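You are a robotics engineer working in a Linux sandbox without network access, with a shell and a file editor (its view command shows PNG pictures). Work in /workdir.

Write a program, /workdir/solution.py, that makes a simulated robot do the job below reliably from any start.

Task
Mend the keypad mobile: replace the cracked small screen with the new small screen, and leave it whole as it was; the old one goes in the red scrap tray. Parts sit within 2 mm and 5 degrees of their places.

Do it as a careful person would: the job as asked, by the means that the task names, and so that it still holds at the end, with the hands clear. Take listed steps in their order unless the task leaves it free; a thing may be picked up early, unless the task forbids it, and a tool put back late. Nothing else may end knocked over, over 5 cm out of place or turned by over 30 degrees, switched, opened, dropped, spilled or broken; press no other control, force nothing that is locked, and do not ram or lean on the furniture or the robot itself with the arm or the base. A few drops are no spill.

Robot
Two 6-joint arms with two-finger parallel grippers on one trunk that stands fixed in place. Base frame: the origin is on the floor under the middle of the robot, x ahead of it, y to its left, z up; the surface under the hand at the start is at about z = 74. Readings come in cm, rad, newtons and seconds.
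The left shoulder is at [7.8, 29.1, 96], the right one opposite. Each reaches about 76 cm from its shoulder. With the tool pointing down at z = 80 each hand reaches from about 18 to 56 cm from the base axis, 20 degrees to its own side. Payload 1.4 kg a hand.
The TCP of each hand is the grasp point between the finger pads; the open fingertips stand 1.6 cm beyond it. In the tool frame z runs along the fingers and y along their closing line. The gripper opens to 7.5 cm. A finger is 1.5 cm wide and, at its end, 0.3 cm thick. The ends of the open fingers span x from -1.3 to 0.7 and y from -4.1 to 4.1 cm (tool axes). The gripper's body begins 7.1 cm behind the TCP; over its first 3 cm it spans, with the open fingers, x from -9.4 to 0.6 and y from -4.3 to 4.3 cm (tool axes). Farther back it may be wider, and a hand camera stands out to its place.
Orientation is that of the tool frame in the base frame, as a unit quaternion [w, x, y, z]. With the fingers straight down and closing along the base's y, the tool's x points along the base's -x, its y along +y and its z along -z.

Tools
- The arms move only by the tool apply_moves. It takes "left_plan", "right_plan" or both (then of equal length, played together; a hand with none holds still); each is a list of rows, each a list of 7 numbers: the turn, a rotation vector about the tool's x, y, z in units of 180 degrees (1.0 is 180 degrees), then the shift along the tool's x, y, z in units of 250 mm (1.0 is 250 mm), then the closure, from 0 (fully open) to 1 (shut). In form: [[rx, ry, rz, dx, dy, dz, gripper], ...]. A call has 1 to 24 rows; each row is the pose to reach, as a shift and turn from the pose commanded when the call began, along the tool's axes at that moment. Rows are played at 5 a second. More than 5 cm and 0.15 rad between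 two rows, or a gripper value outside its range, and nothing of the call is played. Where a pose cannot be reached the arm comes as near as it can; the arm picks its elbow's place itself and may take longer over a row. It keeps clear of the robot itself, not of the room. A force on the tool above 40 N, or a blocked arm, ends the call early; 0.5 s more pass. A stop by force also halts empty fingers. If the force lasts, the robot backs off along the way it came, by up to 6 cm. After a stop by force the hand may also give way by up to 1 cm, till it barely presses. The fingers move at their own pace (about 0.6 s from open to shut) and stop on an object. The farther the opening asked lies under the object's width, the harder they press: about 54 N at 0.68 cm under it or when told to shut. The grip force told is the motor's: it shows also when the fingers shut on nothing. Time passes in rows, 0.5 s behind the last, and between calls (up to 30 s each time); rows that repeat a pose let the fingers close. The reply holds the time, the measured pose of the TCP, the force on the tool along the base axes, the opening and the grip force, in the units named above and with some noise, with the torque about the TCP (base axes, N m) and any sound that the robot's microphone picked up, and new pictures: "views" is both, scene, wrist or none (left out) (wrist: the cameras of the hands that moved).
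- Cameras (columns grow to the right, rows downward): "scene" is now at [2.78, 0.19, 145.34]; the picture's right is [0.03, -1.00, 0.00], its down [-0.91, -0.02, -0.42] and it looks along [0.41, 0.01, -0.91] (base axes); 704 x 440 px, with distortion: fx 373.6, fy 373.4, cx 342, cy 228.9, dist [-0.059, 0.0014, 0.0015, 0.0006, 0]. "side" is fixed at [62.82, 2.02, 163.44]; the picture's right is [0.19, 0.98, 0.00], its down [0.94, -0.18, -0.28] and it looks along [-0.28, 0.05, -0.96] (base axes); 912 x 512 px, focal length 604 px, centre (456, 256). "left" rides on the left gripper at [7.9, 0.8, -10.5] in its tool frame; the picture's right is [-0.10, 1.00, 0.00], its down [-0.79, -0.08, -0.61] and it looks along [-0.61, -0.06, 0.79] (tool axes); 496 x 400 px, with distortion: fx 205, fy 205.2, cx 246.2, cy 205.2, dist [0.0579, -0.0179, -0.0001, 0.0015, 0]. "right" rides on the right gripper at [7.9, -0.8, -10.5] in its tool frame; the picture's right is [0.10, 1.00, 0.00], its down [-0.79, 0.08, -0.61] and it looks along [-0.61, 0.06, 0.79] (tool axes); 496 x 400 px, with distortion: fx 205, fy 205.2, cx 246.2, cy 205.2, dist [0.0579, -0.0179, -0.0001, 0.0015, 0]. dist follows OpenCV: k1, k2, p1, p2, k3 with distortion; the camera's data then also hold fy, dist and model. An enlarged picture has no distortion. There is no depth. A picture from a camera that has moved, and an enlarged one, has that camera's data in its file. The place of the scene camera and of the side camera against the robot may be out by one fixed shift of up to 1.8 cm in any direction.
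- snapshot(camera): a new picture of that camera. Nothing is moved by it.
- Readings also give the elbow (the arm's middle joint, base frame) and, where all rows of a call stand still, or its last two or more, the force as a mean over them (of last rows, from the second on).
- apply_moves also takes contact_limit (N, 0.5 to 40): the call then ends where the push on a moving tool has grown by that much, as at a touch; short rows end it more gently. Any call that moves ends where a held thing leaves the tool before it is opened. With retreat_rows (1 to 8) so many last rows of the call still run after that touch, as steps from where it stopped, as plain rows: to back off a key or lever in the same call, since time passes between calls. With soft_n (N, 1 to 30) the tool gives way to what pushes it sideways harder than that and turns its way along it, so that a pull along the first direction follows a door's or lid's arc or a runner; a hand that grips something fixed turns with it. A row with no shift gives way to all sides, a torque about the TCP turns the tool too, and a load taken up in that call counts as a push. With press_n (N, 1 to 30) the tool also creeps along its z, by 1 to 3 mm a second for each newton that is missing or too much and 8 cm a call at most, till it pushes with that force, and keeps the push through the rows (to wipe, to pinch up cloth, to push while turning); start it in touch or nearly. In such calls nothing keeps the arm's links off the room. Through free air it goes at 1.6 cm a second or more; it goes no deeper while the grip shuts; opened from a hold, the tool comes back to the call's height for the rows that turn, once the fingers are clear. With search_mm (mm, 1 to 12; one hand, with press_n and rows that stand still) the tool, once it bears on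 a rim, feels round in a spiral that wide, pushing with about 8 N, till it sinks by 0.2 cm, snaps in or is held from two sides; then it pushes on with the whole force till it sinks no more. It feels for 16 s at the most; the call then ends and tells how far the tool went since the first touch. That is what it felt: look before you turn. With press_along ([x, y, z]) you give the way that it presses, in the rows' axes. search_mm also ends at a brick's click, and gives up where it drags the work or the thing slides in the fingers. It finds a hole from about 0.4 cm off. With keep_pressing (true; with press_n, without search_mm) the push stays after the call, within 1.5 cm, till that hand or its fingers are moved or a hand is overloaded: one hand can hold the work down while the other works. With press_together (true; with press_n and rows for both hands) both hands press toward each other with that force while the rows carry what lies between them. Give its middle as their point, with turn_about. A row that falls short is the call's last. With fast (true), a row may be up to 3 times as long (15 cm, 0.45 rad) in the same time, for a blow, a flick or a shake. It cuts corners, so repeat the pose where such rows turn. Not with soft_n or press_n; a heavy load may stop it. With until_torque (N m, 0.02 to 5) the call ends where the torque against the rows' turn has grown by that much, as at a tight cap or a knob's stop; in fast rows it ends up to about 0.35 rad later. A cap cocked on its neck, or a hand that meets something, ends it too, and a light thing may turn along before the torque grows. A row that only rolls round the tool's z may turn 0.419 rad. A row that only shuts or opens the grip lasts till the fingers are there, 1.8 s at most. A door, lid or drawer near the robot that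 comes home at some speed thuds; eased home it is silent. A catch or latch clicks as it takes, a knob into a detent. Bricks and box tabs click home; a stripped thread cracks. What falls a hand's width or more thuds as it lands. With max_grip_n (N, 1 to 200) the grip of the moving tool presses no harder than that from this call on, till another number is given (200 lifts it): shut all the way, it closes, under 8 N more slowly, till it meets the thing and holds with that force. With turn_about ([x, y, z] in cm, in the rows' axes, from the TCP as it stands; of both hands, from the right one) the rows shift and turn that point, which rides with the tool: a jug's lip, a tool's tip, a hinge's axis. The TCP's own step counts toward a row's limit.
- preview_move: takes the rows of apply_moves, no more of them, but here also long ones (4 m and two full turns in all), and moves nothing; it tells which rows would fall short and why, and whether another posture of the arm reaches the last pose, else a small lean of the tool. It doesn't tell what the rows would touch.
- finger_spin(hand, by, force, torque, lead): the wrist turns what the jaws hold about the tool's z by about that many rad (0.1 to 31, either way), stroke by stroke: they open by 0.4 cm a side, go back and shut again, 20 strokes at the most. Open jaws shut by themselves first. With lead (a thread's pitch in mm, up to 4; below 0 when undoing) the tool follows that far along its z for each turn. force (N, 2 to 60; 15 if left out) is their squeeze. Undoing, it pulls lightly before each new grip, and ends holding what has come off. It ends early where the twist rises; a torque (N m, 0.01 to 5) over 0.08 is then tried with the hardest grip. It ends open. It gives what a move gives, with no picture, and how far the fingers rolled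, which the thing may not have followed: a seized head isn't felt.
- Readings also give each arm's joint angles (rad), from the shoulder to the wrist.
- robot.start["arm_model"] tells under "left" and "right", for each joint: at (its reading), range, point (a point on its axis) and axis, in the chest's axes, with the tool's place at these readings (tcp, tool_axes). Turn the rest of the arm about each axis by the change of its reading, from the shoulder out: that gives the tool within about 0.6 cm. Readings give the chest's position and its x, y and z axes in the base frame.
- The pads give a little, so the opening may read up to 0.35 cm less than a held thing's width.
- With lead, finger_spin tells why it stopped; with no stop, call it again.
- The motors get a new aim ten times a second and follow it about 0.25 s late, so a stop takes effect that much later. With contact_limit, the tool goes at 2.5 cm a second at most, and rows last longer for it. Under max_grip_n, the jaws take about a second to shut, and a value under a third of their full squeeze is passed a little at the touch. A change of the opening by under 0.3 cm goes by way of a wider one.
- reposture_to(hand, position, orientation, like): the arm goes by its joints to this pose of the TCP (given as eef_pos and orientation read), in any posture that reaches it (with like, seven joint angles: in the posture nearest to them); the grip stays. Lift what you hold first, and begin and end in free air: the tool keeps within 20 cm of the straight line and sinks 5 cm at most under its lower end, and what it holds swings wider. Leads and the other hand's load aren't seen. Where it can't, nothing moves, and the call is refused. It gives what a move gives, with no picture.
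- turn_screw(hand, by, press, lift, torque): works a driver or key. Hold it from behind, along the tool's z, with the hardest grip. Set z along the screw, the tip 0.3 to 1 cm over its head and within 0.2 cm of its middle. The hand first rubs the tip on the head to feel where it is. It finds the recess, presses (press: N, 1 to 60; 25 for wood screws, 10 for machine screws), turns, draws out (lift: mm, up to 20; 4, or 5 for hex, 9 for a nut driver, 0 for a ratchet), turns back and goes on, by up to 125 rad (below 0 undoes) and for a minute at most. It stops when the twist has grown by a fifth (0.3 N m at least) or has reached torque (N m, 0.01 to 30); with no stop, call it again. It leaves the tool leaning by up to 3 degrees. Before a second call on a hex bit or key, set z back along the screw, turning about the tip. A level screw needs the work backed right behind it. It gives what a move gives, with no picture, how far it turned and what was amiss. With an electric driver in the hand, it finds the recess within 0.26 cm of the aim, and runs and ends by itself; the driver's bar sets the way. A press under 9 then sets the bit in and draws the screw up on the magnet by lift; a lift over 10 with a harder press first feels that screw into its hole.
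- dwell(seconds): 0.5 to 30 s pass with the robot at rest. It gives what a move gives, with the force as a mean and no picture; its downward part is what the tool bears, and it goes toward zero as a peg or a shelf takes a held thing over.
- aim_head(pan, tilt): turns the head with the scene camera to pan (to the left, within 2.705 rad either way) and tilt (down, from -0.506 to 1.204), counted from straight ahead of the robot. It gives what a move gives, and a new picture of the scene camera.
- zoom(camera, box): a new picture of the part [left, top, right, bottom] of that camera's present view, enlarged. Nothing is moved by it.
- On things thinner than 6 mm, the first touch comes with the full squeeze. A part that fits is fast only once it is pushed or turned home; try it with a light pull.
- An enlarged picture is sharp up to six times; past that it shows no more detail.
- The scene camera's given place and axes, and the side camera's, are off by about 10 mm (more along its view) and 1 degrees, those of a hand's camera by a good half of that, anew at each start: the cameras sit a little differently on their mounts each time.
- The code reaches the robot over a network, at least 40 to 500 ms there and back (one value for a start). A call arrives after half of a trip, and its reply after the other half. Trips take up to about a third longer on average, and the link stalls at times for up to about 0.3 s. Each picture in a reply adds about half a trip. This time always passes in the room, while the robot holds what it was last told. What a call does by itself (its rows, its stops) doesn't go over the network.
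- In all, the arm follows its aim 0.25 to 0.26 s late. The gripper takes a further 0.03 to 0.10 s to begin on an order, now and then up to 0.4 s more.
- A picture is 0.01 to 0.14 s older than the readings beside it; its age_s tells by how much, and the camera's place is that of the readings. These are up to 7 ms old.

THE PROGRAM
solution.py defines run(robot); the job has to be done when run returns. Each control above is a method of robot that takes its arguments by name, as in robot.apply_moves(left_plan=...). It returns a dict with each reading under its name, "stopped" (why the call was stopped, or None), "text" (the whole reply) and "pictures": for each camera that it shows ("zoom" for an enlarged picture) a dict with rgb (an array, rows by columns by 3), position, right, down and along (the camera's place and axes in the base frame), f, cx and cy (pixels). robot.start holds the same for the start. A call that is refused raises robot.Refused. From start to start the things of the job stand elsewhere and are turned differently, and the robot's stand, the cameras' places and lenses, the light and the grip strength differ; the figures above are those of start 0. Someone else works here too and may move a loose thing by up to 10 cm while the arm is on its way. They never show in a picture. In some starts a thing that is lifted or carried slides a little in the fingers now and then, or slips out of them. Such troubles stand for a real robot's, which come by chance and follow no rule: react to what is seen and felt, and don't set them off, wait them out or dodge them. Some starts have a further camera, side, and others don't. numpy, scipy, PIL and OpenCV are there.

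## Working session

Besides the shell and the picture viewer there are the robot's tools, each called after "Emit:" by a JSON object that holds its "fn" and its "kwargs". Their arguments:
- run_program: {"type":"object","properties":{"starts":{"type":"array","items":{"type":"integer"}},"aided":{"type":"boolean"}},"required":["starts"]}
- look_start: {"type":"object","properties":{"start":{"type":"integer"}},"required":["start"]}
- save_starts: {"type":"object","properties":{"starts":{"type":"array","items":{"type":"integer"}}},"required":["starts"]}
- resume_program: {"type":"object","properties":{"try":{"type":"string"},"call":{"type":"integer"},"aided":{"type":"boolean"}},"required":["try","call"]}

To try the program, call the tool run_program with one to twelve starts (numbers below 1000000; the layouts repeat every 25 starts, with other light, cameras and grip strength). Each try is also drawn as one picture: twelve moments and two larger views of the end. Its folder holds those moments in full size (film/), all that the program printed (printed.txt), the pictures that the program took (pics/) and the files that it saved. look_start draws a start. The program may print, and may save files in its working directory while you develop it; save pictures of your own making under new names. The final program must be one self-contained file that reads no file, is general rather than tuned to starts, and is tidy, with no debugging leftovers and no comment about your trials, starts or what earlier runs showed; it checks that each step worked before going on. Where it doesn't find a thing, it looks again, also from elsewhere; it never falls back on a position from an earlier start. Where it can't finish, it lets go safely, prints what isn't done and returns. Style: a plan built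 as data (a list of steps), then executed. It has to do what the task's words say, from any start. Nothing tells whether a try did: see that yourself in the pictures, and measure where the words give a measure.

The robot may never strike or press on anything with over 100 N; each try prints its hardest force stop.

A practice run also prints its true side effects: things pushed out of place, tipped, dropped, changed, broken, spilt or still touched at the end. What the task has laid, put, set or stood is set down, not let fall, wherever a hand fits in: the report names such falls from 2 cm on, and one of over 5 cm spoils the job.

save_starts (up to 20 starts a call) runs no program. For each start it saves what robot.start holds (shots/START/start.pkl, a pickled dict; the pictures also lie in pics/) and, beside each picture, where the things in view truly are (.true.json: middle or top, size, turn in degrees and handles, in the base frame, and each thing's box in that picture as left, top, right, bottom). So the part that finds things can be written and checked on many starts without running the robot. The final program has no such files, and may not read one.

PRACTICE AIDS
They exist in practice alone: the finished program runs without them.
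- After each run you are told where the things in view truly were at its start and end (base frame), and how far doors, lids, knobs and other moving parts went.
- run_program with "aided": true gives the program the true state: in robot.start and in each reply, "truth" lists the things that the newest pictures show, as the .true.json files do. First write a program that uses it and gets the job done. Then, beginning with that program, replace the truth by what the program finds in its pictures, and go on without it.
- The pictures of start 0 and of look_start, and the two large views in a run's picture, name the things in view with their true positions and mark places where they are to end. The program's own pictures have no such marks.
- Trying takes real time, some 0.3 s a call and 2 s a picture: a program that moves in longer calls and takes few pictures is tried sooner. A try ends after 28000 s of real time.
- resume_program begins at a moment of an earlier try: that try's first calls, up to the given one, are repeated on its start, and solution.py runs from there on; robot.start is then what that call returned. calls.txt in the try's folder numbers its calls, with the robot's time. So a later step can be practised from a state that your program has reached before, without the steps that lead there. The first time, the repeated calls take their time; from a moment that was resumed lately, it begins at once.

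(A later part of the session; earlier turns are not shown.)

```bash
cd /workdir && cat src/c_things.py src/d_arm.py
```

```text
# ---------------------------------------------------------------- the things of the job

BENCH = 74


def clamp_edges(side):
    """One of the two orange clamps that hold the mobile, without the side that touches it."""
    bar = rectangle(6.94, 1.6, (1.05, 1.416), ORANGE, (0, side * 3.197), .15, .3)
    screws = [rectangle(.462, .462, (1.416, 1.48), -ORANGE, (x, side * 3.308), .231, .12)
              for x in (-2.405, 2.405)]
    return np.concatenate([bar[bar['normal'][:, 1] * side > -.1], *screws])


PLATE = rectangle(13.97, 10.38, (0, 1.05), GREY, corner=.5, spacing=.7)
KEYS = [rectangle(.676, 1.026, 2.581, LIGHT, (-2.615 + .803 * row, 1.123 * column), .14, .25)
        for row, column in product(range(-2, 3), (-1, 0, 1)) if row < 2 or column == 0]
HOLDER = Shape(np.concatenate([PLATE, clamp_edges(1), clamp_edges(-1), *KEYS]),
               enough=.5, body=(11.3, 4.9, 2.5))


# The holder, the open mobile and the tray as solid blocks: length, width, top, x, y.
HOLDER_BLOCKS = [(14, 10.4, 1.05, 0, 0), (7, 8, 1.45, 0, 0), (11.2, 4.8, 1.8, 0, 0),
                 (4.3, 3.6, 2.6, -2.6, 0)]
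TRAY_BLOCKS = [(12, 9.5, .4, 0, 0), (12, .6, 2.15, 0, 4.45), (12, .6, 2.15, 0, -4.45),
               (.6, 9.5, 2.15, 5.7, 0), (.6, 9.5, 2.15, -5.7, 0)]


def whole(view, place):
    """Whether the glass of a screen at this place is free of thin bright lines."""
    image, shown = view.from_above(place @ shift(.2, 0, .45), 33, .04)
    grey = image.mean(2)
    lines = cv2.morphologyEx(grey, cv2.MORPH_TOPHAT, np.ones((7, 7))) > 8 + .15 * grey
    return (lines & shown).mean() < .08


def cracked(view, place):
    return not whole(view, place)


def steely(view, place):
    """How much of the bars of a clip at this place is of one light grey."""
    bars = np.concatenate([rectangle(4.45 + more, 3.44 + more, 0, ANY, spacing=.1)['xy']
                           for more in (-.15, 0, .15)])
    pixels = view.pixels(carried(place, np.c_[bars, np.full(len(bars), .4)]))[None]
    colours = view.sample(view.rgb, pixels)[view.shows(pixels)]
    if len(colours) < 30:
        return 0
    hues = colours / (colours.sum(1, keepdims=True) + 1)
    even = 1 / (1 + (norm(hues - np.median(hues, 0), axis=1) / .025) ** 4)
    grey = np.ptp(colours, axis=1) < .4 * colours.max(1)
    light = colours.mean(1) > .4 * np.median(view.rgb[::8, ::8].mean(2))
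    return (even * grey * light).mean()


@dataclass(eq=False)
class Part:
    name: str
    shape: Shape
    size: tuple             # length, width, height
    seat: np.ndarray        # its place in the holder's frame
    tip: float              # how far above its underside the fingertips take it
    squeeze: float          # how far under its width the fingers are told to shut
    clicks: bool
    bars: tuple = ()        # (length, width, x, y) of its pieces, if it has a large hole

    def mask(self, view, place):
        """Leave what the part hides at a place out of a view."""
        for length, width, x, y in self.bars or [(*self.size[:2], 0, 0)]:
            view.block(carried(place @ shift(x, y), box(length, width, 0, self.size[2])))


SCREEN = np.concatenate([
    rectangle(4.421, 3.402, .436, LIGHT),
    rectangle(3.71, 3.141, .45, -LIGHT, (.214, 0)),
    rectangle(.345, 1.992, .45, ORANGE, (-1.971, 0), .06, .1)])
WHOLE, CRACKED = Shape(SCREEN, whole), Shape(SCREEN, cracked)
FRAME = Shape(np.concatenate([
    rectangle(4.738, 3.751, (.372, .4), ANY, corner=.12),
    rectangle(4.159, 3.137, (.372, .4), ANY, corner=.12, hole=True)]), steely)
SHELL = Shape(np.concatenate([
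    rectangle(11.2, 4.803, (np.nan, .883), BLUE, corner=.865, spacing=.3),
    rectangle(4.181, 3.582, (np.nan, .9), BLUE, (-2.614, 0), .3, .3, hole=True),
    rectangle(3.945, 3.133, (np.nan, .9), BLUE, (2.694, 0), .2, .3, hole=True)]))
TRAY = Shape(rectangle(11.95, 9.45, (.5, 2.15), RED, corner=1.2, spacing=.4), enough=.6)

COVER = Part('front cover', SHELL, (11.2, 4.8, .9), shift(0, 0, 1.6), .22, .5, True,
             ((6.1, 4.8, 2.55, 0), (.9, 4.8, -5.15, 0), (11.2, .5, 0, 2.15), (11.2, .5, 0, -2.15)))
CLIP = Part('screen clip', FRAME, (4.75, 3.75, .4), shift(2.6, 0, 1.95), .13, .5, True)
OLD_SCREEN = Part('cracked screen', CRACKED, (4.4, 3.4, .44), shift(2.6, 0, 1.8), .22, .35, False)
NEW_SCREEN = Part('new screen', WHOLE, (4.4, 3.4, .44), shift(2.6, 0, 1.8), .2, .35, False)


# ---------------------------------------------------------------- the arms

OPEN = 7.5
FINGERTIP = 1.69
JOINTS = [0, 1, 3, 4, 5, 6]                                 # the model's third joint is fixed
STICTION = np.array([2, -4.5, 7, -3, 2, 2.5]) / 1000        # how far the joints trail, rad
DOWN = turn(y=180)
WRIST = shift(-4.5, 0, -16.5)
HAND = [*product((-9.4, .6), (-4.3, 4.3), (-7.1,)), *product((7, 10.5), (-3, 3), (-9,))]
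OUTERMOST = [(7.9, 0, -10.4), (-8, 0, -7.1)]                # the hand's camera and its back
SHOULDERS = 17.2                                            # the least x for these
MOUNTS = {'left': shift(7.92, .78, -10.44) @ turn(*np.degrees([-.496, -.547, 1.602])),
          'right': shift(7.92, -.78, -10.44) @ turn(*np.degrees([-.533, -.484, 1.415]))}

# Lines of a finger's outline as its camera sees it: from, to, outward, number of points.
# Tool frame, with y counted from the pad.
FINGER_LINES = [
    ((.5, .01, 1.597), (-.553, .01, 1.602), (0, -1, 0), 5),
    ((-.553, .01, 1.602), (-1.819, .011, .192), (0, -1, 0), 6),
    ((-1.819, .011, .192), (-2.635, .062, -.743), (0, -1, 0), 8),
    ((-2.635, .062, -.743), (-4.728, .203, -3.083), (0, -1, 0), 8),
    ((.585, .12, 1.53), (.585, .22, 1.53), (0, 0, 1), 4),
    ((.543, .37, 1.118), (.552, .758, -1.076), (0, 1, 0), 14),
    ((.583, .794, -1.255), (.562, 2.559, -5.406), (0, 1, 0), 16)]
# Cuts through a finger: z, the least x, the thickness.
FINGER_CUTS = [(1.65, -.6, .33), (-1.2, -3.1, .8), (-6, -7.4, 2.9)]
# Points round the end of a finger: x, z.
FINGER_END = [(.6, .5), (.6, 1.69), (0, 1.69), (-.6, 1.69), (-1.3, .8), (-2, 0), (-2.7, -.8)]


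def finger_edges():
    """Points, tangents and outward directions of the outline of both open fingers."""
    rows = [np.array([start + (end - start) * (i + .5) / count + (0, OPEN / 2, 0),
                      end - start, outward]) * (1, side, 1)
            for side in (1, -1) for *line, count in FINGER_LINES
            for start, end, outward in [np.array(line)] for i in range(count)]
    return np.array(rows).transpose(1, 0, 2)


def camera_mount(view, nominal):
    """The camera's pose on the hand, from the open fingers in its picture; None if unsure."""
    points, tangents, outward = finger_edges()
    view.pose = nominal
    normals = view.edge_normals(points, tangents, outward)[1] * view.focal / 110
    shade = cv2.GaussianBlur(np.log(view.rgb.max(2) + 10), (0, 0), view.focal / 250)
    shifts = np.array(list(product(np.arange(-1.8, 1.81, .15), repeat=3)))
    trials = view.pixels(points - shifts[:, None])
    steps = view.sample(shade, trials + normals) - view.sample(shade, trials - normals)
    change = np.r_[shifts[np.minimum(steps, .6).mean(1).argmax()], 0, 0, 0]

    def misses(change):
        view.pose = shift(*change[:3]) @ nominal @ turn(*change[3:])
        return np.r_[((found - view.pixels(points)) * normals).sum(1)[contrast > 10],
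                     .7 * change[3:]]

    view.pose = shift(*change[:3]) @ nominal
    for reach in (8, 4, 2, 2):
        pixels, normals, _ = view.edge_normals(points, tangents, outward)
        found, contrast = view.nearest_edges(pixels, normals, np.tile(-LIGHT, (len(points), 1)),
                                             np.full(len(points), reach))
        change = least_squares(misses, change, loss='cauchy', f_scale=reach / 5).x
    share = (np.abs(misses(change)) < .6).sum() / len(points)
    log('mount', change, round(share, 2))
    return view.pose if share > .7 else None


class Chain:
    """The kinematics of one arm."""

    def __init__(self, start, side):
        model = start['arm_model'][side]
        chest = pose(start['chest position'], np.array(start['chest axes']).T)
        self.home, self.range = np.array(model['at'])[JOINTS], np.array(model['range'])[JOINTS]
        self.points = carried(chest, model['point'])[JOINTS]
        axes = np.array(model['axis'])[JOINTS] @ chest[:3, :3].T
        self.axes = axes / norm(axes, axis=1, keepdims=True)
        rotation = Rotation.from_matrix(np.array(model['tool_axes']).T).as_matrix()
        self.tool = chest @ pose(model['tcp'], rotation)

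    def forward(self, joints):
        """The tool's pose, and the joints' points and axes."""
        frame, points, axes = np.eye(4), [], []
        turns = Rotation.from_rotvec(self.axes * (joints - self.home)[:, None]).as_matrix()
        for rotation, point, axis in zip(turns, self.points, self.axes):
            points.append(carried(frame, point))
            axes.append(frame[:3, :3] @ axis)
            frame = frame @ pose(point - rotation @ point, rotation)
        return frame @ self.tool, np.array(points), np.array(axes)

    def solve(self, target):
        """Joint angles for a pose of the tool, or None where there are none."""
        joints = self.home.copy()
        for _ in range(25):
            tool, points, axes = self.forward(joints)
            error = np.r_[target[:3, 3] - tool[:3, 3], 20 * np.radians(angles(target @ inv(tool)))]
            if norm(error) < .02:
                joints[5] = (joints[5] + np.pi) % (2 * np.pi) - np.pi
                return joints
            moves = np.c_[np.cross(axes, tool[:3, 3] - points), 20 * axes]
            step = np.linalg.solve(moves @ moves.T + np.eye(6), moves @ error)
            joints += step * min(1, .7 / np.abs(step).max())
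            joints[:5] = joints[:5].clip(*self.range[:5].T)
        return None


class Arm:
    """One arm. Its targets are true poses: what its camera has shown of the error in the
    readings is allowed for, as a shift of the wrist and a turn about it."""

    def __init__(self, robot, side):
        self.robot, self.side = robot, side
        self.chain = Chain(robot.start, side)
        self.lens = View(robot.start['pictures'][side])
        self.reply = robot.start
        self.command = self.reading
        self.gap = OPEN
        self.mount, self.calibrated = MOUNTS[side], False
        self.offset, self.twist = np.zeros(3), np.eye(3)
        self.heard = ''
        self.parked = False
        self.refused = []

    def read(self, name):
        return self.reply[f'{self.side}_{name}']

    @property
    def reading(self):
        rotation = Rotation.from_quat(self.read('orientation'), scalar_first=True)
        return pose(self.read('eef_pos'), rotation.as_matrix())

    @property
    def tool(self):
        return self.truly(self.reading)

    @property
    def aim(self):
        return self.truly(self.command)

    @property
    def latched(self):
        """Whether a catch was heard to take, and not to come open again."""
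        return max(self.heard.rfind('snap'), self.heard.rfind('click')) > self.heard.rfind('pop')

    def truly(self, reading):
        wrist = reading @ WRIST
        return pose(wrist[:3, 3] + self.offset, self.twist @ wrist[:3, :3]) @ inv(WRIST)

    def order(self, target):
        wrist = target @ WRIST
        return pose(wrist[:3, 3] - self.offset, self.twist.T @ wrist[:3, :3]) @ inv(WRIST)

    def correct(self, error):
        """Take in that all the camera sees is truly at error @ where it seemed."""
        truly, read = error @ self.tool @ WRIST, self.reading @ WRIST
        self.offset, self.twist = (truly - read)[:3, 3], truly[:3, :3] @ read[:3, :3].T

    def strain(self, target):
        """How awkward a pose is for the arm: infinite if it is out of reach or unsafe."""
        order = self.order(target)
        ahead = carried(order, OUTERMOST)[:, 0].min() - SHOULDERS
        if (ahead < 0 or carried(target, HAND)[:, 2].min() < BENCH + 3.5
                or any(apart(order, other) < 4.5 and norm(angles(inv(order) @ other)) < 5
                       for other in self.refused)
                or norm((order @ WRIST)[:2, 3] - self.chain.points[0, :2]) > 62):
            return np.inf
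        joints = self.chain.solve(order)
        if joints is None:
            return np.inf
        spare = np.abs(self.chain.range - joints[:, None]).min(1)
        if abs(joints[5]) > self.chain.range[5, 1] or spare.min() < .06 or spare[2] < .3:
            return np.inf
        return (30 * max(.7 - spare[2], 0) + 30 * max(.2 - spare.min(), 0)
                + 6 * max(1 - ahead, 0))

    def jump(self, target):
        """Go by the joints, through free air; False if the robot finds no way there."""
        order = self.order(target)
        quaternion = Rotation.from_matrix(order[:3, :3]).as_quat(scalar_first=True)
        try:
            reply = self.robot.reposture_to(hand=self.side, position=order[:3, 3].tolist(),
                                            orientation=quaternion.tolist())
        except self.robot.Refused:
            self.refused.append(order)
            return False
        self.take_in(reply, order)
        return True

    def play(self, targets):
        """Pass through poses, five a second."""
        for first in range(0, len(targets), 24):
            orders = [self.order(target) for target in targets[first:first + 24]]
            steps = [inv(self.command) @ order for order in orders]
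            rows = [[*(angles(step) / 180).tolist(), *(step[:3, 3] / 25).tolist(),
                     1 - self.gap / OPEN] for step in steps]
            self.take_in(self.robot.apply_moves(**{f'{self.side}_plan': rows}), orders[-1])

    def take_in(self, reply, order):
        self.reply, self.command, self.parked = reply, order, False
        self.heard += str(reply.get('heard', ''))
        if reply.get('heard'): log('heard', reply['heard'])  #DEV
        if reply['stopped']:
            self.command = self.reading
            raise Trouble(reply['stopped'])

    def line(self, start, target, pace):
        change = inv(start) @ target
        count = int(max(norm(change[:3, 3]) / pace, norm(angles(change)) / 6)) + 1
        return [between(start, target, (i + 1) / count) for i in range(count)]

    def move(self, *targets, pace=3):
        """Go in straight lines, at pace cm a row."""
        self.play([frame for start, target in zip((self.aim, *targets), targets)
                   for frame in self.line(start, target, pace)])

    def tremble(self, path, strengths):
        """Follow a path while every joint rocks to and fro against its friction."""
        joints = np.array(self.read('joint angles'))[JOINTS]
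        back = inv(self.chain.forward(joints)[0])
        self.play([frame @ back @ self.chain.forward(
            joints + STICTION * strength * (-1) ** (i // 2))[0]
            for i, (frame, strength) in enumerate(zip(path, strengths))])

    def settle(self, target, within):
        """Come to rest within (x, y, z) of a pose, shaking off friction with a fading tremble."""
        if norm((target - self.aim)[:3, 3]) > 1.5 or norm(angles(inv(self.aim) @ target)) > 3:
            self.move(target, pace=1.5)
        trail = np.zeros(3)
        for count in range(8):
            strengths = np.r_[np.linspace(2.2 + .1 * count, .4, 23), 0] * (-1) ** count
            self.tremble([target @ shift(*-trail)] * 24, strengths)
            miss = (inv(target) @ self.tool)[:3, 3]
            log('   settle', (self.tool - target)[:3, 3])
            if (np.abs(miss) < within).all():
                break
            trail = (trail + .3 * miss).clip(-.15, .15)

    def ease(self, target, circle=0):
        """Go slowly to a pose close by, trembling slightly, and in circles if asked."""
        start, path = self.aim, []
        for i, size in enumerate(np.r_[1:4, np.full(14, 4), np.linspace(4, 0, 7)] / 4):
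            aside = circle * size * np.array([np.cos(i * np.pi / 4.5), np.sin(i * np.pi / 4.5)])
            path.append(shift(*aside) @ between(start, target, min((i + 1) / 10, 1)))
        self.tremble(path, np.r_[np.full(10, 1.4), np.linspace(1.4, .4, 13), 0])
        log('   ease', (self.tool - target)[:3, 3], self.read('force'))

    def set_gap(self, gap, rows=3):
        self.gap = gap
        self.play([self.aim] * rows)

    def rise(self):
        """Draw the hand up to where it may go by the joints."""
        if self.aim[2, 3] < BENCH + 10:
            self.move(self.above(self.aim), pace=2)

    def above(self, target):
        """A pose high over a target, drawn in toward the shoulder if it has to be."""
        high = at_height(target, max(BENCH + 10.2, target[2, 3]))
        inward = np.r_[self.chain.points[0, :2] - high[:2, 3], 0]
        return min((pose(inward * by / norm(inward)) @ high for by in (0, 2, 4, -2)),
                   key=lambda frame: min(self.strain(frame), 99))

    def park(self):
        """Leave the bench to the head's camera and the other arm."""
        if not self.parked:
            self.rise()
            side = 1 if self.side == 'left' else -1
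            self.parked = any(self.jump(shift(x, side * y, BENCH + 26) @ DOWN)
                              for x, y in ((28, 34), (34, 38), (30, 44)))
            if not self.parked:
                raise Trouble(f'the {self.side} arm finds no way aside')

    def calibrate(self):
        """Find where the camera sits on the hand, from the open fingers; True if that worked."""
        self.set_gap(OPEN, 4)
        self.lens.pose = MOUNTS[self.side]
        view = enlarge(self.robot, self.side, self.lens, finger_edges()[0], 12)
        mount = camera_mount(view, MOUNTS[self.side])
        if mount is not None:
            self.mount = mount
        return mount is not None

    def view(self, points):
        """A picture from the hand, enlarged round some points, with the fingers left out."""
        self.lens.pose = self.tool @ self.mount
        view = enlarge(self.robot, self.side, self.lens, points, 5)
        view.pose = self.lens.pose
        pad = self.read('opening') / 2
        for side, cuts in product((1, -1), zip(FINGER_CUTS, FINGER_CUTS[1:])):
            view.block(carried(self.tool, [(x, side * (pad + y), z) for z, least, thick in cuts
                                           for x, y in product((least, .62), (0, thick))]))
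        return view


def enlarge(robot, camera, whole, points, margin):
    """An enlarged part of a camera's whole view that takes in some points."""
    pixels, size = whole.pixels(points), whole.size
    low, high = (pixels.min(0) - margin).clip(0, size), (pixels.max(0) + margin).clip(0, size)
    half = size * max(((high - low) / size).max(), 1 / 6) / 2
    middle = ((low + high) / 2).clip(half, size - half)
    corners = [int(value) for value in np.r_[middle - half, middle + half]]
    return View(robot.zoom(camera=camera, box=corners)['pictures']['zoom'])
```

```bash
cd /workdir && cat src/e_job.py
```

```text
# ---------------------------------------------------------------- the job

CARRY = BENCH + 4.2     # the height of a carried part's underside
AHEAD = shift(41, 0, BENCH)     # the middle of what the hands reach
GRIPPING = .15, .1, .06         # how nearly the tool has to stand at its pose to grip
SPREAD = 1.3                    # how much wider than a part the fingers open for it

# Turns about a part and shifts along it, as shares of its side. Only the plain two seat it.
PLAIN = [(0, 0), (180, 0)]
STANCES = list(product((0, 180, 90, -90), (0, .25, -.25)))
PITCHES = 0, 7, -7, 14, -14, 21, -21, 28

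# How a thing may lie: heights above the bench, how far off these and their slants, slants.
FLAT = (0, 1), .6, 2, [(0, 0)]
ASKEW = (.8, 2), 1, 10, [(0, 0), (18, 0), (9, 16), (-9, 16), (-18, 0), (-9, -16), (9, -16)]


@dataclass
class Grip:
    """A way to take a part by two of its sides: which arm, in what stance, at what slant."""
    part: Part
    stance: tuple
    pitch: float = 0
    arm: Arm = None

    @property
    def width(self):
        return self.part.size[self.stance[0] % 180 == 0]

    @property
    def hold(self):
        """The tool's pose in the part's frame."""
        yaw, aside = self.stance
        corner = .55 * abs(np.sin(np.radians(self.pitch)))
        return (turn(z=yaw) @ shift(aside * self.part.size[yaw % 180 != 0], 0, self.part.tip + corner)
                @ turn(y=-self.pitch) @ shift(z=FINGERTIP) @ DOWN)


def bare_bench(view, holder, parts):
    """A function that tells how far a point of the bench is from anything that isn't bench."""
    half, cell = 160, .25
    middle = pose((*holder[:2, 3], BENCH))
    image, shown = view.from_above(middle, half, cell)
    hue = cv2.GaussianBlur(image / (image.sum(2, keepdims=True) + 1), (0, 0), .8)
    steps = np.arange(-half, half + 1) * cell
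    distance = np.hypot(steps[None], steps[:, None])
    ring = hue[shown & (distance > 9) & (distance < 18)][::10]
    usual = ring[(norm(ring[:, None] - ring, axis=2) < .012).sum(1).argmax()]
    bare = shown & (norm(hue - usual, axis=2) < .026)
    bare = cv2.medianBlur(bare.astype(np.uint8), 3)
    for corners in parts:
        cells = (corners[:, :2] - middle[:2, 3]) / cell + half
        cv2.fillConvexPoly(bare, cv2.convexHull(cells.astype(np.int32)), 0)
    room = cv2.distanceTransform(np.pad(bare, 1), cv2.DIST_L2, 5)[1:-1, 1:-1] * cell
    dump('bare', image=image, room=room)

    def clearance(point):
        x, y = np.round((point[:2] - middle[:2, 3]) / cell + half).astype(int).clip(0, 2 * half)
        return room[y, x]
    return clearance


class Job:
    def __init__(self, robot):
        self.robot = robot
        self.arms = [Arm(robot, 'left'), Arm(robot, 'right')]
        self.pans = cycle((0, .25, -.25))
        self.head = self.clearance = None
        self.holder = self.tray = AHEAD
        self.untouched = {COVER, CLIP, OLD_SCREEN}  # parts still as they were built in
        self.places = {part: self.holder @ part.seat for part in self.untouched}
        self.arm = self.grip = None                 # the arm at work, and how it has gripped
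        self.held = None                            # the gripped part's pose in the tool's frame
        self.failed = []                            # arms and turns that did not get at the part

    @property
    def part(self):
        return self.grip and self.grip.part

    # ------------------------------------------------------------ looking

    def head_view(self, points):
        view = enlarge(self.robot, 'scene', self.head, points, 5)
        view.pose = self.head.pose
        return view

    def clear_view(self):
        for arm in self.arms:
            arm.park()

    def engage(self, arm):
        """Let one arm work and the other stand aside."""
        for other in self.arms:
            if other is not arm:
                other.park()
        self.arm = arm

    def lookout(self, place, arms):
        """Bring a hand's camera high over a place; True if one of the arms gets there."""
        for pitch, angle, arm in product((0, 14, -14, 28), (0, 45, -45), arms):
            target = at_height(place, BENCH + 11) @ turn(z=angle) @ turn(y=-pitch) @ DOWN
            if arm.strain(target) < np.inf:
                self.engage(arm)
                arm.rise()
                if arm.jump(target):
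                    return True
        return False

    def head_outlooks(self, near, span):
        """Patches of the bench for the head's camera, the nearest to a place first."""
        self.clear_view()
        steps = 2 * span * np.arange(-2, 3)
        patches = [pose((*near[:2, 3], BENCH)) @ shift(x, y) for x, y in product(steps, steps)]
        for patch in sorted(patches, key=lambda patch: apart(patch, near)):
            if (np.abs(patch - AHEAD)[:2, 3] < np.array([26, 32]) + span).all():
                yield self.head_view, patch, span + 1, FLAT

    def hand_outlooks(self, span):
        """Patches of the bench for a hand's camera, which is brought over them in turn."""
        for x, y in product((-12, 0), (0, 14, -14)):
            if self.lookout(self.holder @ shift(x, y), self.arms):
                yield self.arm.view, self.holder @ shift(x - 3, y), span + 1, FLAT

    def part_outlooks(self, part):
        """Where a part may be: close to its last place, flat or leaning, or anywhere flat."""
        near = levelled(self.places.get(part, self.holder))
        if part in self.places:
            if not self.arm.parked:
                yield self.arm.view, near, 12, FLAT
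                yield self.arm.view, near, 5, ASKEW
            self.clear_view()
            yield self.head_view, near, 6, ASKEW
        yield from self.head_outlooks(near, 11)
        for x, y in ((-4, 0), (0, 5), (0, -5)):
            if part in self.places and self.lookout(near @ shift(x, y), self.arms):
                yield self.arm.view, near, 6, ASKEW
        yield from self.hand_outlooks(11)

    def search(self, name, shape, outlooks, hide=()):
        """Look for a thing from one outlook after another, each time widely and then closely."""
        best = Sighting(shape.enough, None, 0)
        for look, guess, span, (rises, height, lean, slants) in outlooks:
            guess = at_height(guess, BENCH)
            for _ in range(2):
                view = look(carried(guess, box(*[2 * (span + shape.radius)] * 2, 0, 2)))
                for corners in hide:
                    view.block(corners)
                seen = seek(view, shape, guess, span, 180, rises, 3 if shape is HOLDER else height, lean, slants)
                log('search', name, look == self.head_view, len(slants), seen.share, vec(seen.place))
                guess, span, rises, slants = rested(seen.place), 1, (-.4, 0, .4), [(0, 0)]
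                if seen.share < shape.enough / 2:
                    break
            if seen.share > best.share:
                best = seen
            if best.share > shape.enough + .08:
                break
        if best.place is None:
            raise Trouble(f'the {name} was not found')
        return best.place

    def search_part(self, part):
        hide = [HOLDER.surroundings(self.holder, -2.7)] if COVER in self.untouched else []
        place = rested(self.search(part.name, part.shape, self.part_outlooks(part), hide))
        if part is CLIP and abs(heading(inv(self.places[part]) @ place)) > 90:
            place = place @ turn(z=180)
        self.places[part] = place

    def look_round(self):
        """Find the mobile in its holder, and the tray. The holder stands level on the bench,
        which shows how the head's camera is off."""
        self.clear_view()
        self.head = View(self.robot.aim_head(pan=next(self.pans), tilt=1.05)['pictures']['scene'])
        seen = self.search('mobile', HOLDER, self.head_outlooks(self.holder, 26))
        ray = self.head.pose[:3, 3] - seen[:3, 3]
        holder = levelled(pose(ray * (BENCH - seen[2, 3]) / ray[2]) @ seen)
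        self.head.pose = holder @ inv(seen) @ self.head.pose
        for part, place in self.places.items():
            if self.in_seat(part, place, .45):
                self.places[part] = holder @ inv(self.holder) @ place
        self.holder = holder
        outlooks = chain(self.head_outlooks(holder, 22), self.hand_outlooks(22))
        self.tray = at_height(levelled(self.search('scrap tray', TRAY, outlooks)), BENCH)

    def align(self, view, span=.6):
        """Learn from the holder in a hand's picture where that hand truly is."""
        rough = span > 2
        share, seen, _ = seek(view, HOLDER, self.holder, span, 8 if rough else 2,
                           (-1.2, 0, 1.2) if rough else (0,), 1.5, 6)
        if span > 1:
            share, seen, _ = seek(view, HOLDER, seen, .5, 1.5, height=1)
        log('  align', share, vec(inv(self.holder) @ seen))
        if share < HOLDER.enough:
            raise Trouble("the holder does not show in the hand's picture")
        self.arm.correct(self.holder @ inv(seen))
        view.pose = self.arm.tool @ self.arm.mount

    def holder_view(self, margin=0):
        return self.arm.view(carried(self.holder, box(12.5 + margin, 8.6 + margin, 1, 3)))

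    def calibrate(self, arm=None):
        """Over the holder, measure where a hand's camera sits and how its readings err."""
        arm = arm or min(self.arms, key=lambda arm: apart(pose(arm.chain.points[0]), self.holder))
        if not any(self.lookout(self.holder @ shift(x), [arm]) and arm.calibrate()
                   for x in (1, -2, -5)):
            raise Trouble("the fingers do not show clearly in the hand's picture")
        self.align(self.holder_view(12), 6)
        log('  bias', arm.offset, angles(pose(rotation=arm.twist)))
        arm.calibrated = True
        for other in self.arms:
            if not other.calibrated:
                other.offset = arm.offset

    def in_seat(self, part, place, within):
        error = inv(self.holder @ part.seat) @ place
        angle = abs(heading(error))
        return (norm(error[:2, 3]) < within and abs(error[2, 3]) < 1.5 * within
                and min(angle, 180 - angle if part is CLIP else 180) < 20 * within)

    def in_tray(self, place):
        local = inv(self.tray) @ place
        return (np.abs(local[:3, 3]) < (4.5, 3.3, 1.5)).all() and tilt(local) < 10

    # ------------------------------------------------------------ planning

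    def depth(self, points, part):
        """How far some points lie under the top of the holder, the tray or the other parts."""
        blocks = [*product([self.holder], HOLDER_BLOCKS), *product([self.tray], TRAY_BLOCKS),
                  *((place, (*other.size, 0, 0)) for other, place in self.places.items()
                    if other is not part)]
        depth = 0
        for frame, (length, width, top, x, y) in blocks:
            local = carried(inv(frame @ shift(x, y)), points)
            inside = (np.abs(local[:, :2]) < (length / 2, width / 2)).all(1)
            depth = (top - local[inside, 2]).max(initial=depth)
        return depth

    def snag(self, grip, place):
        """How deep the fingers would have to reach into other things to grip a part at a place."""
        points = carried(place @ grip.hold, [
            (x, side * (grip.width / 2 + y), z)
            for (x, z), y, side in product(FINGER_END, (.15, .6, 1.1), (1, -1))])
        ground = carried(place, box(*grip.part.size[:2], 0, 0))[:, 2].min()
        return max(self.depth(points, grip.part), ground - points[:, 2].min())

    def grips(self, part, place, plain):
        """Ways to grip a part at a place, as (cost, grip); if asked, only free and plain ones."""
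        grips = [Grip(part, stance, pitch) for stance, pitch in product(STANCES, PITCHES)]
        grips = [grip for grip in grips if grip.width + SPREAD < OPEN]
        snags = np.array([self.snag(grip, place) for grip in grips])
        for grip, snag in zip(grips, snags - snags.min()):
            if not plain or grip.stance in PLAIN and snag < .25:
                cost = (100 * max(snag - .1, 0) + 20 * (grip.stance not in PLAIN)
                        + abs(grip.pitch) / 1.5 + abs(grip.stance[0]) / 90 + 8 * abs(grip.stance[1]))
                for arm in self.arms:
                    yield (cost + 3 * (not arm.calibrated)
                           + 30 * self.failed.count((arm, grip.stance[0])), replace(grip, arm=arm))

    def seat_for(self, part, arm):
        yield 0, self.holder @ part.seat
        if part is CLIP:
            yield 5, self.holder @ part.seat @ turn(z=180)

    def tray_for(self, part, arm):
        """Places in the tray: on the arm's side of it, leaning if the arm is short."""
        outward = self.tray[:2, 3] - arm.chain.points[0, :2]
        outward = np.r_[outward / norm(outward), 0]
        nearer = (-3 * outward @ self.tray[:3, :3]).clip((-1.8, -.7, 0), (1.8, .7, 0))
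        middle = carried(self.tray, nearer + (0, 0, .4))
        start = heading(self.places[part])
        for lean, angle in product((0, 8, 15, 22, 28), (0, 20, -20, 40, -40, 70, -70)):
            yield (lean / 2 + abs(angle) / 20,
                   pose(middle + (0, 0, .045 * lean)) @ turn(*np.cross(outward, (0, 0, lean)))
                   @ turn(z=start + angle))

    def bench_for(self, part, arm):
        """Bare places on the bench, the nearest and least turned first."""
        length, width, _ = part.size
        start, spots = levelled(self.places[part]), []
        for x, y, angle in product(range(22, 62), range(-30, 31), (0, 25, -25, 50, -50, 90, -90)):
            middle = np.array([x, y])
            if self.clearance(middle) > width / 2 + 2.4:
                along = np.radians(heading(start) + angle)
                along = np.array([np.cos(along), np.sin(along)]) * (length - width) / 2
                if min(self.clearance(middle + side * along) for side in (1, -1)) > width / 2 + 1.8:
                    beyond = max(norm(middle) - norm(self.holder[:2, 3]), 0)
                    spots.append((norm(middle - start[:2, 3]) / 3 + abs(angle) / 20 + beyond,
                                  x, y, angle))
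        for cost, x, y, angle in sorted(spots)[:1500:5]:
            yield cost, shift(x, y, BENCH) @ turn(z=heading(start) + angle)

    def effort(self, arm, hold, start, end):
        """How awkward it is to carry a part to a place and down; hold is the tool on the part."""
        start, high = (at_height(place, CARRY + 1) @ hold for place in (start, end))
        total = 0
        for target in (end @ hold, high, between(start, high, .33), between(start, high, .67)):
            total = max(total, arm.strain(target))
            if total == np.inf:
                break
        return total

    def best_place(self, arm, hold, start, places, limit=np.inf):
        """The easiest of some (cost, place), if it costs less than a limit."""
        best = limit, None
        for cost, place in sorted(places, key=lambda option: option[0]):
            if cost >= best[0]:
< truncated lines 306-319 >
...art, start)
            if cost < best[0]:
                more, place = self.best_place(grip.arm, grip.hold, start, places[grip.arm],
                                              best[0] - cost)
                if place is not None:
                    best = cost + more, grip
        return best[1]

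    def relay(self, goal):
        """As a goal: places on the bench from which another grip takes a part to this goal."""
        def places(part, arm):
            return [(cost, spot) for cost, spot in list(self.bench_for(part, arm))[::10]
                    if self.route(part, spot, goal, plain=True)]
        return places

    # ------------------------------------------------------------ handling

    def see(self, part, span, swing, rises=(-.15, 0, .15)):
        """Look at a part with the working hand; True if it is about where it was."""
        guess = self.places[part]
        view = self.arm.view(part.shape.surroundings(guess, span))
        share, seen, _ = seek(view, part.shape, guess, span, swing, rises)
        if span > 1:
            share, seen, _ = seek(view, part.shape, seen, .4, 4, (-.3, 0, .3))
        log('  see', part.name, share, vec(inv(guess) @ seen))
        if share < part.shape.enough:
            return False
        self.places[part] = seen
        return True

    def see_seated(self, part):
        """Look at the holder with the working hand; True if the part sits squarely in it."""
        view = self.holder_view()
        self.align(view, 1)
        flipped = abs(heading(inv(self.holder) @ self.places[part])) > 90
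        seat = self.holder @ part.seat @ turn(z=180 * flipped)
        share, seen, _ = seek(view, part.shape, seat, .4, 4, (0,), .1, 2)
        log('  seated', part.name, share, vec(inv(seat) @ seen))
        if share < part.shape.enough or not self.in_seat(part, seen, .15):
            return False
        self.places[part] = seat
        return True

    def approach(self, grip):
        """Bring the hand high over a part and see it; True if it lies as the grip expects."""
        arm, part = grip.arm, grip.part
        expected = self.places[part] = rested(self.places[part])
        arm.rise()
        if not arm.jump(arm.above(expected @ grip.hold)):
            return False
        arm.set_gap(grip.width + SPREAD)
        if apart(expected, self.holder) < 6:
            self.align(self.holder_view(4), 2)
        if part in self.untouched:
            return True
        if not self.see(part, 3, 12, (-.8, 0, .8)):
            self.search_part(part)
            if apart(self.places[part], expected) < 1.5:
                self.failed.append((arm, grip.stance[0]))
            return False
        place = rested(self.places[part])
        return (apart(place, expected) < 2.5 and norm(angles(inv(expected) @ place)) < 10
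                and self.snag(grip, place) < self.snag(grip, expected) + .25)

    def sight(self, part):
        """A close look at a part under the open fingers; True if it is still there."""
        if self.in_seat(part, self.places[part], .45) and self.see_seated(part):
            return True
        self.untouched.discard(part)
        return self.see(part, 1, 5)

    def take(self, grip):
        """Lower the open fingers round a part, grip it and lift it; False if they can't get at it."""
        arm, part, hold = grip.arm, grip.part, grip.hold
        if part.clicks and self.in_seat(part, self.places[part], .3):
            hold = raised(hold, -.08)
        arm.move(self.places[part] @ raised(hold, 2.6), pace=2)
        if not self.sight(part):
            return False
        for _ in range(4):
            arm.settle(self.places[part] @ raised(hold, part.size[2] + .5), .25)
            if not self.sight(part):
                return False
            arm.settle(self.places[part] @ hold, GRIPPING)
            if norm((arm.tool - arm.aim)[:3, 3]) > .5:
                self.failed.append((arm, grip.stance[0]))
                arm.move(self.places[part] @ raised(hold, 2.6), pace=.5)
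                return False
            self.untouched.discard(part)
            self.grip, self.held = grip, inv(arm.tool) @ self.places[part]
            arm.set_gap(grip.width - part.squeeze, 2)
            spare = arm.read('opening') - grip.width
            log('  shut', spare, arm.read('grip_force'), vec(self.held @ hold)[:3], vec(inv(self.places[part] @ hold) @ arm.tool)[:3])
            if self.holding() and spare < .12:
                self.lift()
                self.check_hold()
                return True
            self.grip = None
            arm.set_gap(grip.width + SPREAD)
            hold = raised(hold, .07 * np.sign(spare))
        raise Trouble(f'the fingers get no hold of the {part.name}')

    def lift(self):
        """Draw the gripped part straight up, ever harder, till it has come free."""
        arm, part = self.arm, self.part
        start, low = arm.aim, arm.tool[2, 3]
        for height in np.arange(2.2, 7, .9):
            arm.move(raised(start, height), pace=.3)
            log('  lift', height, arm.tool[2, 3] - low, arm.read('force'), arm.read('opening'))
            if arm.tool[2, 3] - low > 1.2:
                return
        arm.move(start, pace=.5)
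        self.let_go()
        raise Trouble(f'the {part.name} does not come off')

    def holding(self):
        return (self.grip is not None and self.arm.read('grip_force') > 4
                and abs(self.arm.read('opening') - self.grip.width) < .45)

    def check_hold(self, view=None):
        """See how the part lies in the fingers."""
        part, arm = self.part, self.arm
        if not self.holding():
            raise Trouble(f'the {part.name} has left the fingers')
        guess = arm.tool @ self.held
        view = view or arm.view(part.shape.surroundings(guess, 1))
        kept = seek(view, part.shape, guess, .2, 1, (0,), .04, 1)
        slid = seek(view, part.shape, guess, 1.2, 5, (-.3, 0, .3), .5, 6, ((0, 0), (0, 8), (0, -8)))
        share, seen, _ = slid if slid.merit > 1.12 * kept.merit or kept.share < .6 else kept
        log('  held', part.name, share, kept.merit, slid.merit, vec(inv(guess) @ seen))
        if share < .6:
            raise Trouble(f'the {part.name} does not lie right in the fingers')
        self.held = inv(arm.tool) @ seen
        part.mask(view, seen)

    def carry(self, goal):
        """Carry the held part low over the bench to the best of a goal's places."""
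        arm, hold = self.arm, inv(self.held)
        here = arm.aim @ self.held
        _, place = self.best_place(arm, hold, here, goal(self.part, arm))
        if place is None:
            raise Trouble(f'there is no place in reach for the {self.part.name}')
        log('  carry', vec(place))
        arm.move(at_height(levelled(here), CARRY + .2) @ hold, at_height(place, CARRY) @ hold,
                 pace=1.2)
        return place

    def let_go(self):
        """Open the fingers where the part rests, and draw the hand up."""
        arm, part = self.arm, self.part
        self.places[part] = arm.tool @ self.held
        arm.set_gap(self.grip.width + .9, 2)
        self.grip = None
        arm.move(raised(arm.aim, 1.5), pace=.4)
        arm.move(raised(arm.aim, 2.5), pace=1.5)

    def set_down(self, place):
        """Lower the held part till it bears on something, and let go."""
        arm, target = self.arm, place @ inv(self.held)
        arm.move(raised(target, 1.8), pace=.6)
        gaps = [(arm.tool - target)[2, 3]]
        for height in np.arange(1.5, -3, -.3):
            arm.move(raised(target, height))
            gaps.append((arm.tool - target)[2, 3])
            if len(gaps) > 2 and gaps[-3] - gaps[-1] < .2 and gaps[-1] < .8 or gaps[-1] > height + 2.2:
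                log('  touch', height, np.array(gaps), arm.read('force'))
                arm.move(raised(target, max(height + .4, gaps[-1] - .6)))
                self.let_go()
                return
        raise Trouble(f'the {self.part.name} finds nothing to rest on')

    def put_on_bench(self, goal):
        part = self.part
        place = self.carry(goal)
        self.check_hold()
        self.set_down(place)
        self.places[part] = levelled(self.places[part])
        if not self.see(part, 1.5, 8, (-.4, 0, .4)):
            raise Trouble(f'the {part.name} does not lie where it was put')

    def see_tray(self):
        """Look for the tray with the working hand; gives how far it was from its last place."""
        for span, swing in ((2.5, 8), (12, 90)):
            view = self.arm.view(TRAY.surroundings(self.tray, span))
            if self.part:
                self.part.mask(view, self.arm.tool @ self.held)
            share, seen, _ = seek(view, TRAY, self.tray, span, swing, (-.6, -.3, 0, .3, .6), .6, 2)
            log('  tray', share, vec(inv(self.tray) @ seen))
            if share > TRAY.enough:
                before, self.tray = self.tray, levelled(seen)
                return apart(before, self.tray)
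        raise Trouble("the scrap tray does not show in the hand's picture")

    def put_in_tray(self, goal):
        part = self.part
        self.carry(goal)
        for _ in range(4):
            moved = self.see_tray()
            place = self.carry(goal)
            if moved < 1.5:
                break
        self.check_hold()
        self.set_down(place)
        self.see_tray()
        self.places[part] = at_height(levelled(self.places[part]), self.tray[2, 3] + .4)
        if not self.see(part, 2, 15, (-.4, 0, .4)):
            self.search_part(part)
        if not self.in_tray(self.places[part]):
            raise Trouble(f'the {part.name} is not in the tray')

    def push_home(self, seat):
        """Ease the held part down into its seat, feeling round for it; True once it is there."""
        arm, part = self.arm, self.part
        arm.heard = ''
        pushes = ((.35, 0), (.7, .25), (1.4, .35)) if part.clicks else ((.15, 0), (.35, .2))
        for depth, circle in pushes:
            arm.ease(raised(seat, -depth) @ inv(self.held), circle)
            error = (inv(seat) @ arm.tool @ self.held)[:3, 3]
            log('  pushed', depth, error)
            if part.clicks and arm.latched:
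                return True
            if not part.clicks and error[2] < .08 and norm(error[:2]) < .18:
                return True
        return not part.clicks and error[2] < .25 and norm(error[:2]) < .25

    def put_in_seat(self, goal):
        arm, part = self.arm, self.part
        seat = self.carry(goal)
        for attempt in range(4):
            view = arm.view(np.r_[carried(self.holder, box(12.5, 8.6, 1, 3)),
                                  part.shape.surroundings(arm.tool @ self.held, .6)])
            self.check_hold(view)
            self.align(view, 1.8)
            arm.settle(raised(seat, .9) @ inv(self.held), .3)
            view = self.holder_view()
            part.mask(view, arm.tool @ self.held)
            self.align(view)
            arm.settle(raised(seat, .6) @ inv(self.held), (.08, .08, .25))
            if self.push_home(seat):
                break
            arm.move(raised(seat, 2.2) @ inv(self.held), pace=.4)
        else:
            raise Trouble(f'the {part.name} does not go home')
        self.let_go()
        if not self.see_seated(part) or part.clicks and not arm.latched:
            raise Trouble(f'the {part.name} does not sit right')

    def bring(self, part, where):
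        """Take a part from wherever it is to the 'bench', the 'tray' or its 'seat'."""
        goal, put = {'bench': (self.bench_for, self.put_on_bench),
                     'tray': (self.tray_for, self.put_in_tray),
                     'seat': (self.seat_for, self.put_in_seat)}[where]
        self.failed.clear()
        self.clear_view()
        self.clearance = bare_bench(
            self.head_view(carried(AHEAD, box(52, 72, 0, 0))), self.holder,
            [other.shape.surroundings(place, .3) for other, place in self.places.items()])
        for _ in range(10):
            way, action = goal, put
            grip = self.route(part, self.places[part], way, plain=where == 'seat')
            if grip is None:
                way, action = self.relay(goal), self.put_on_bench
                grip = self.route(part, self.places[part], way)
            if grip is None:
                raise Trouble(f'the {part.name} or its place is out of reach')
            log('grip', part.name, grip.arm.side, grip.stance, grip.pitch, way is goal)
            self.engage(grip.arm)
            if not grip.arm.calibrated:
                self.calibrate(grip.arm)
            elif self.approach(grip):
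                if where == 'tray' and self.in_tray(self.places[part]):
                    return
                if self.take(grip):
                    action(way)
                    if way is goal:
                        return
        raise Trouble(f'the {part.name} does not stay put')

    def recover(self):
        """After trouble: lay a held part on the bench, open the hand and draw it up."""
        arm, part = self.arm, self.part
        if arm is None:
            return
        if self.holding():
            arm.move(raised(arm.aim, max(CARRY - (arm.aim @ self.held)[2, 3], 0)), pace=.5)
            self.set_down(self.carry(self.bench_for))
        elif part is not None:
            below = at_height(levelled(arm.tool @ self.held), BENCH)
            self.places[part] = raised(below, self.depth([below[:3, 3]], part))
            self.grip = None
        arm.rise()
        arm.set_gap(OPEN)
        arm.calibrated = False


TRIES = 6
PLAN = [
    ('find the mobile and the scrap tray', Job.look_round, ()),
    ('measure the nearer hand', Job.calibrate, ()),
    ('find the new screen', Job.search_part, (NEW_SCREEN,)),
    ('take off the front cover', Job.bring, (COVER, 'bench')),
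    ('take off the screen clip', Job.bring, (CLIP, 'bench')),
    ('put the cracked screen in the scrap tray', Job.bring, (OLD_SCREEN, 'tray')),
    ('put in the new screen', Job.bring, (NEW_SCREEN, 'seat')),
    ('click on the screen clip', Job.bring, (CLIP, 'seat')),
    ('click on the front cover', Job.bring, (COVER, 'seat')),
]


def attempt(job, action, arguments=(), tries=3, remedies=()):
    """Do one step, starting it over after trouble; True once it has worked."""
    for _ in range(tries):
        try:
            action(job, *arguments)
            return True
        except (Trouble, job.robot.Refused) as trouble:
            print('Trouble:', trouble)
            log('TROUBLE', trouble)
        for remedy in remedies:
            attempt(job, remedy)
    return False


def run(robot):
    job = Job(robot)
    for done, (name, action, arguments) in enumerate(PLAN):
        log('====', name)
        if not attempt(job, action, arguments, TRIES, (Job.recover, Job.look_round)):
            print('Not done:', '; '.join(step[0] for step in PLAN[done:]))
            break
    attempt(job, Job.clear_view)
```

```bash
cd /workdir && sed -n 298,325p src/e_job.py; cat make.py few.py logdev.py ed.py lg.sh; ./lg.sh 027_start407 "pushed\|ease\|heard\|TROUBLE\|seated\|====" 80
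```

```text
                break
        return total

    def best_place(self, arm, hold, start, places, limit=np.inf):
        """The easiest of some (cost, place), if it costs less than a limit."""
        best = limit, None
        for cost, place in sorted(places, key=lambda option: option[0]):
            if cost >= best[0]:
                break
            cost += self.effort(arm, hold, start, place)
            if cost < best[0]:
                best = cost, place
        return best

    def route(self, part, start, goal, plain=False):
        """The easiest grip that takes a part from start to one of a goal's places; or None."""
        places = {arm: list(goal(part, arm)) for arm in self.arms}
        best = np.inf, None
        for cost, grip in sorted(self.grips(part, start, plain), key=lambda option: option[0]):
            if cost >= best[0]:
                break
            cost += self.effort(grip.arm, grip.hold, start, start)
            if cost < best[0]:
                more, place = self.best_place(grip.arm, grip.hold, start, places[grip.arm],
                                              best[0] - cost)
                if place is not None:
                    best = cost + more, grip
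        return best[1]
import glob,re,sys
s=''.join(open(f).read() for f in sorted(glob.glob('/workdir/src/[a-e]_*.py')))
mode=sys.argv[1] if len(sys.argv)>1 else 'dev'
if mode=='final':
    s=''.join(l for l in s.splitlines(True) if '#DEV' not in l and not re.match(r'\s*(log|dump)\(',l))
    s=re.sub(r'\bseek\(','locate(',s)
else:
    s+=open('/workdir/logdev.py').read()
    for extra in sys.argv[2:]: s+=open(extra).read()
open('/workdir/solution.py','w').write(s); compile(s,'s','exec')
TRIES = 3
import pickle as _pk, time as _tm
np.set_printoptions(precision=2,suppress=True,linewidth=200)
_LOG=[]; _N=[0]
def vec(T): return np.r_[T[:3,3],angles(T)]
def log(*a):
    if not _LOG: _LOG.append(open('log.txt','w'))
    print(' '.join(' '.join(str(round(float(x),2) if isinstance(x,(float,np.floating)) else x).split()) for x in a),file=_LOG[0],flush=True)
def dump(name,**k):
    _N[0]+=1; _pk.dump(k,open(f'{_N[0]:03d}_{name}.pkl','wb'))
def seek(view,shape,guess,*a,**k):
    t=_tm.process_time(); r=locate(view,shape,guess,*a,**k)
    name=[n for n,v in globals().items() if v is shape][0]
    dump(name,jpg=cv2.imencode('.png',view.rgb.astype('u1'))[1],f=view.focal,c=view.centre,pose=view.pose,blocked=cv2.imencode('.png',view.blocked)[1],guess=guess,a=a,k={},r=tuple(r),t=_tm.process_time()-t); _LOG and _LOG[0].write(f'#{_N[0]} '); return r
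def edit(name,*pairs):
    p='/workdir/src/'+name; s=open(p).read()
    for a,b in zip(pairs[::2],pairs[1::2]):
        if isinstance(a,tuple):
            i=s.index(a[0]); j=s.index(a[1],i+1); s=s[:i]+b+s[j:]
        else:
            assert s.count(a)==1,(s.count(a),a); s=s.replace(a,b)
    open(p,'w').write(s)
#!/bin/bash
# lg.sh run "from-pattern" [lines]
awk -v p="$2" '$0~p{f=1} f' /workdir/runs/$1/log.txt | grep -v "search mobile\|search scrap" | sed 's/\[ /[/g; s/ \]/]/g' | cut -c1-140 | head -${3:-200}
==== find the mobile and the scrap tray
==== measure the nearer hand
mount [-1.11 -0.04 1.55 0.31 0.19 0.43] 0.82
#5 #6 align 0.99 [-0.58 2.07 0.19 1.8 -0.63 3.16]
bias [0.63 -1.48 -0.09] [-1.81 0.61 -3.16]
==== find the new screen
#7 search new screen True 1 0.26 [47.43 -5.21 74.97 0.01 0. -89.17]
#8 search new screen True 1 0.46 [34.26 5.26 75.13 0.14 0.32 5.91]
#9 search new screen True 1 0.99 [34.3 5.56 74.93 0.14 0.13 5.94]
==== take off the front cover
grip front cover right (0, 0) 7 True
#11 #12 align 0.88 [0.17 -0.01 0.09 -0.27 -0.17 -0.07]
#13 align 0.93 [-0.06 0.02 0.03 -0.09 -0.06 0.15]
#14 seated front cover 0.98 [-0. -0. 0.01 0.13 0.08 0.07]
settle [0.04 0.09 0.07]
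#15 align 0.93 [-0.04 0.09 0.01 -0. -0.01 0.07]
#16 seated front cover 0.96 [-0. -0. 0.01 0.16 0.1 0.09]
settle [0.05 0.02 0.02]
shut -0.09 34.0 [0.05 -0.02 0.02] [-0.08 0.01 -0.02]
heard pop
lift 2.2 1.76 [-1.2, -0.1, -0.2] 4.71
#17 #18 held front cover 0.93 0.54 0.54 [-0.04 0.01 -0.01 -0.09 -0.01 0.]
carry [35. -7. 74. 0. 0. 0.63]
#19 #20 held front cover 0.8 0.46 0.46 [0.01 0.01 -0.01 0.14 -0.27 0.11]
touch -0.6 [2.02 1.71 1.42 1.08 0.75 0.44 0.13 0. -0.01] [-1.2, -0.4, 2.6]
#21 #22 see front cover 0.99 [-0.03 0.04 -0.01 0.25 0.33 -0.05]
==== take off the screen clip
grip screen clip right (0, 0) 14 True
#24 #25 align 0.98 [0.11 -0.39 -0.02 -0.6 0. -0.19]
#26 align 0.94 [-0.04 0. -0. 0.07 -0.02 0.13]
#27 seated screen clip 0.96 [-0.01 -0. 0.02 -0.02 0.1 -0.03]
settle [-0.03 0.01 0.04]
#28 align 0.93 [-0.07 0.1 0.04 -0.05 0.02 -0.04]
#29 seated screen clip 0.95 [-0.02 -0.01 0.02 0.09 0.14 -0.04]
settle [-0. 0.01 0.01]
shut -0.1 34.5 [-0. -0.01 0.01] [-0.05 -0.01 -0.03]
heard pop
lift 2.2 1.58 [-1.4, -0.3, -1.0] 3.65
#30 #31 held screen clip 0.74 0.59 0.6 [0.05 0.04 -0.03 -0.04 -0.29 0.02]
carry [39. -15. 74. 0. 0. 0.63]
#32 #33 held screen clip 0.89 0.64 0.63 [0.03 -0.01 -0.02 -0.16 -0.18 -0.26]
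touch -0.9 [2.06 1.79 1.49 1.04 0.75 0.55 0.19 -0.13 -0.22 -0.28] [-1.7, -0.8, 5.5]
#34 #35 see screen clip 0.92 [0.03 -0.04 0.01 0.16 -0.07 0.28]
==== put the cracked screen in the scrap tray
grip cracked screen right (0, 0) 14 True
#37 #38 align 0.98 [0.11 -0.15 -0.05 -0.04 0. -0.07]
#39 align 0.94 [-0.07 0.08 -0. 0.1 -0.03 0.1]
#40 seated cracked screen 1.0 [0.02 -0. -0.02 0.17 0.01 0.06]
settle [-0.11 -0. -0.17]
#41 align 0.93 [-0.07 0.11 0.03 0. -0.03 0.06]
#42 seated cracked screen 0.99 [0.02 -0. -0.02 0.04 0.12 0.03]
settle [-0.12 -0.1 -0.21]
settle [0.08 0.02 0.05]
shut -0.11 16.6 [0.09 -0.02 0.03] [-0.09 0.04 -0.03]
lift 2.2 1.64 [0.6, -0.2, -0.4] 3.29
#43 #44 held cracked screen 0.87 0.7 0.71 [0.04 0.03 0.04 0.24 0.06 0.06]
carry [47.74 -20.78 74.4 0. 0. 0.63]
#45 tray 0.98 [-0.17 -0.23 -0.1 -0.13 -0.12 -0.17]
carry [47.58 -21. 74.3 0. 0. 0.63]
#46 #47 held cracked screen 0.96 0.75 0.75 [-0.01 0. 0.01 0.05 0.03 -0.]
touch -0.9 [2.04 1.69 1.3 1.18 0.74 0.57 0.25 -0.02 -0.09 -0.11] [0.1, -0.3, 3.9]
#48 tray 0.96 [0. 0.06 0.06 -0.29 -0.17 0.14]
#49 #50 see cracked screen 0.99 [0.05 -0.01 -0.06 -0.4 -0.15 -0.02]
==== put in the new screen
grip new screen right (0, 0) 14 True
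#52 #53 see new screen 1.0 [-0.09 0.52 0.38 0.87 1.19 -0.27]
#54 see new screen 1.0 [-0.01 0.08 -0.02 0.24 0.01 0.11]
settle [-0.04 -0.07 -0.12]
#55 see new screen 1.0 [0.02 0.02 0.03 -0.11 -0.22 -0.09]
settle [-0.02 -0.02 -0.06]
shut -0.1 21.9 [-0.03 0.02 -0.06] [0.06 -0.03 0.08]
lift 2.2 1.81 [-0.5, 0.5, 0.3] 3.3
#56 #57 held new screen 0.99 0.65 0.74 [-0.05 -0.03 0.11 -3.05 1.02 0.16]
carry [51.85 -7.04 75.8 0. 0. 0.63]
#58 #59 held new screen 0.8 0.66 0.67 [0. -0.01 -0.01 -0.02 -0.17 -0.15]
#60 #61 align 0.93 [0.12 -0.16 -0.07 -0.07 -0.15 0.01]
settle [-0.14 -0.01 -0.21]
#62 align 0.93 [-0.02 0.14 0.08 0.06 -0.09 0.09]
settle [-0.07 -0.04 -0.05]
ease [0.14 0.06 0.38] [0.3, -0.6, 0.9]awk: warning: escape sequence `\|' treated as plain `|'
```

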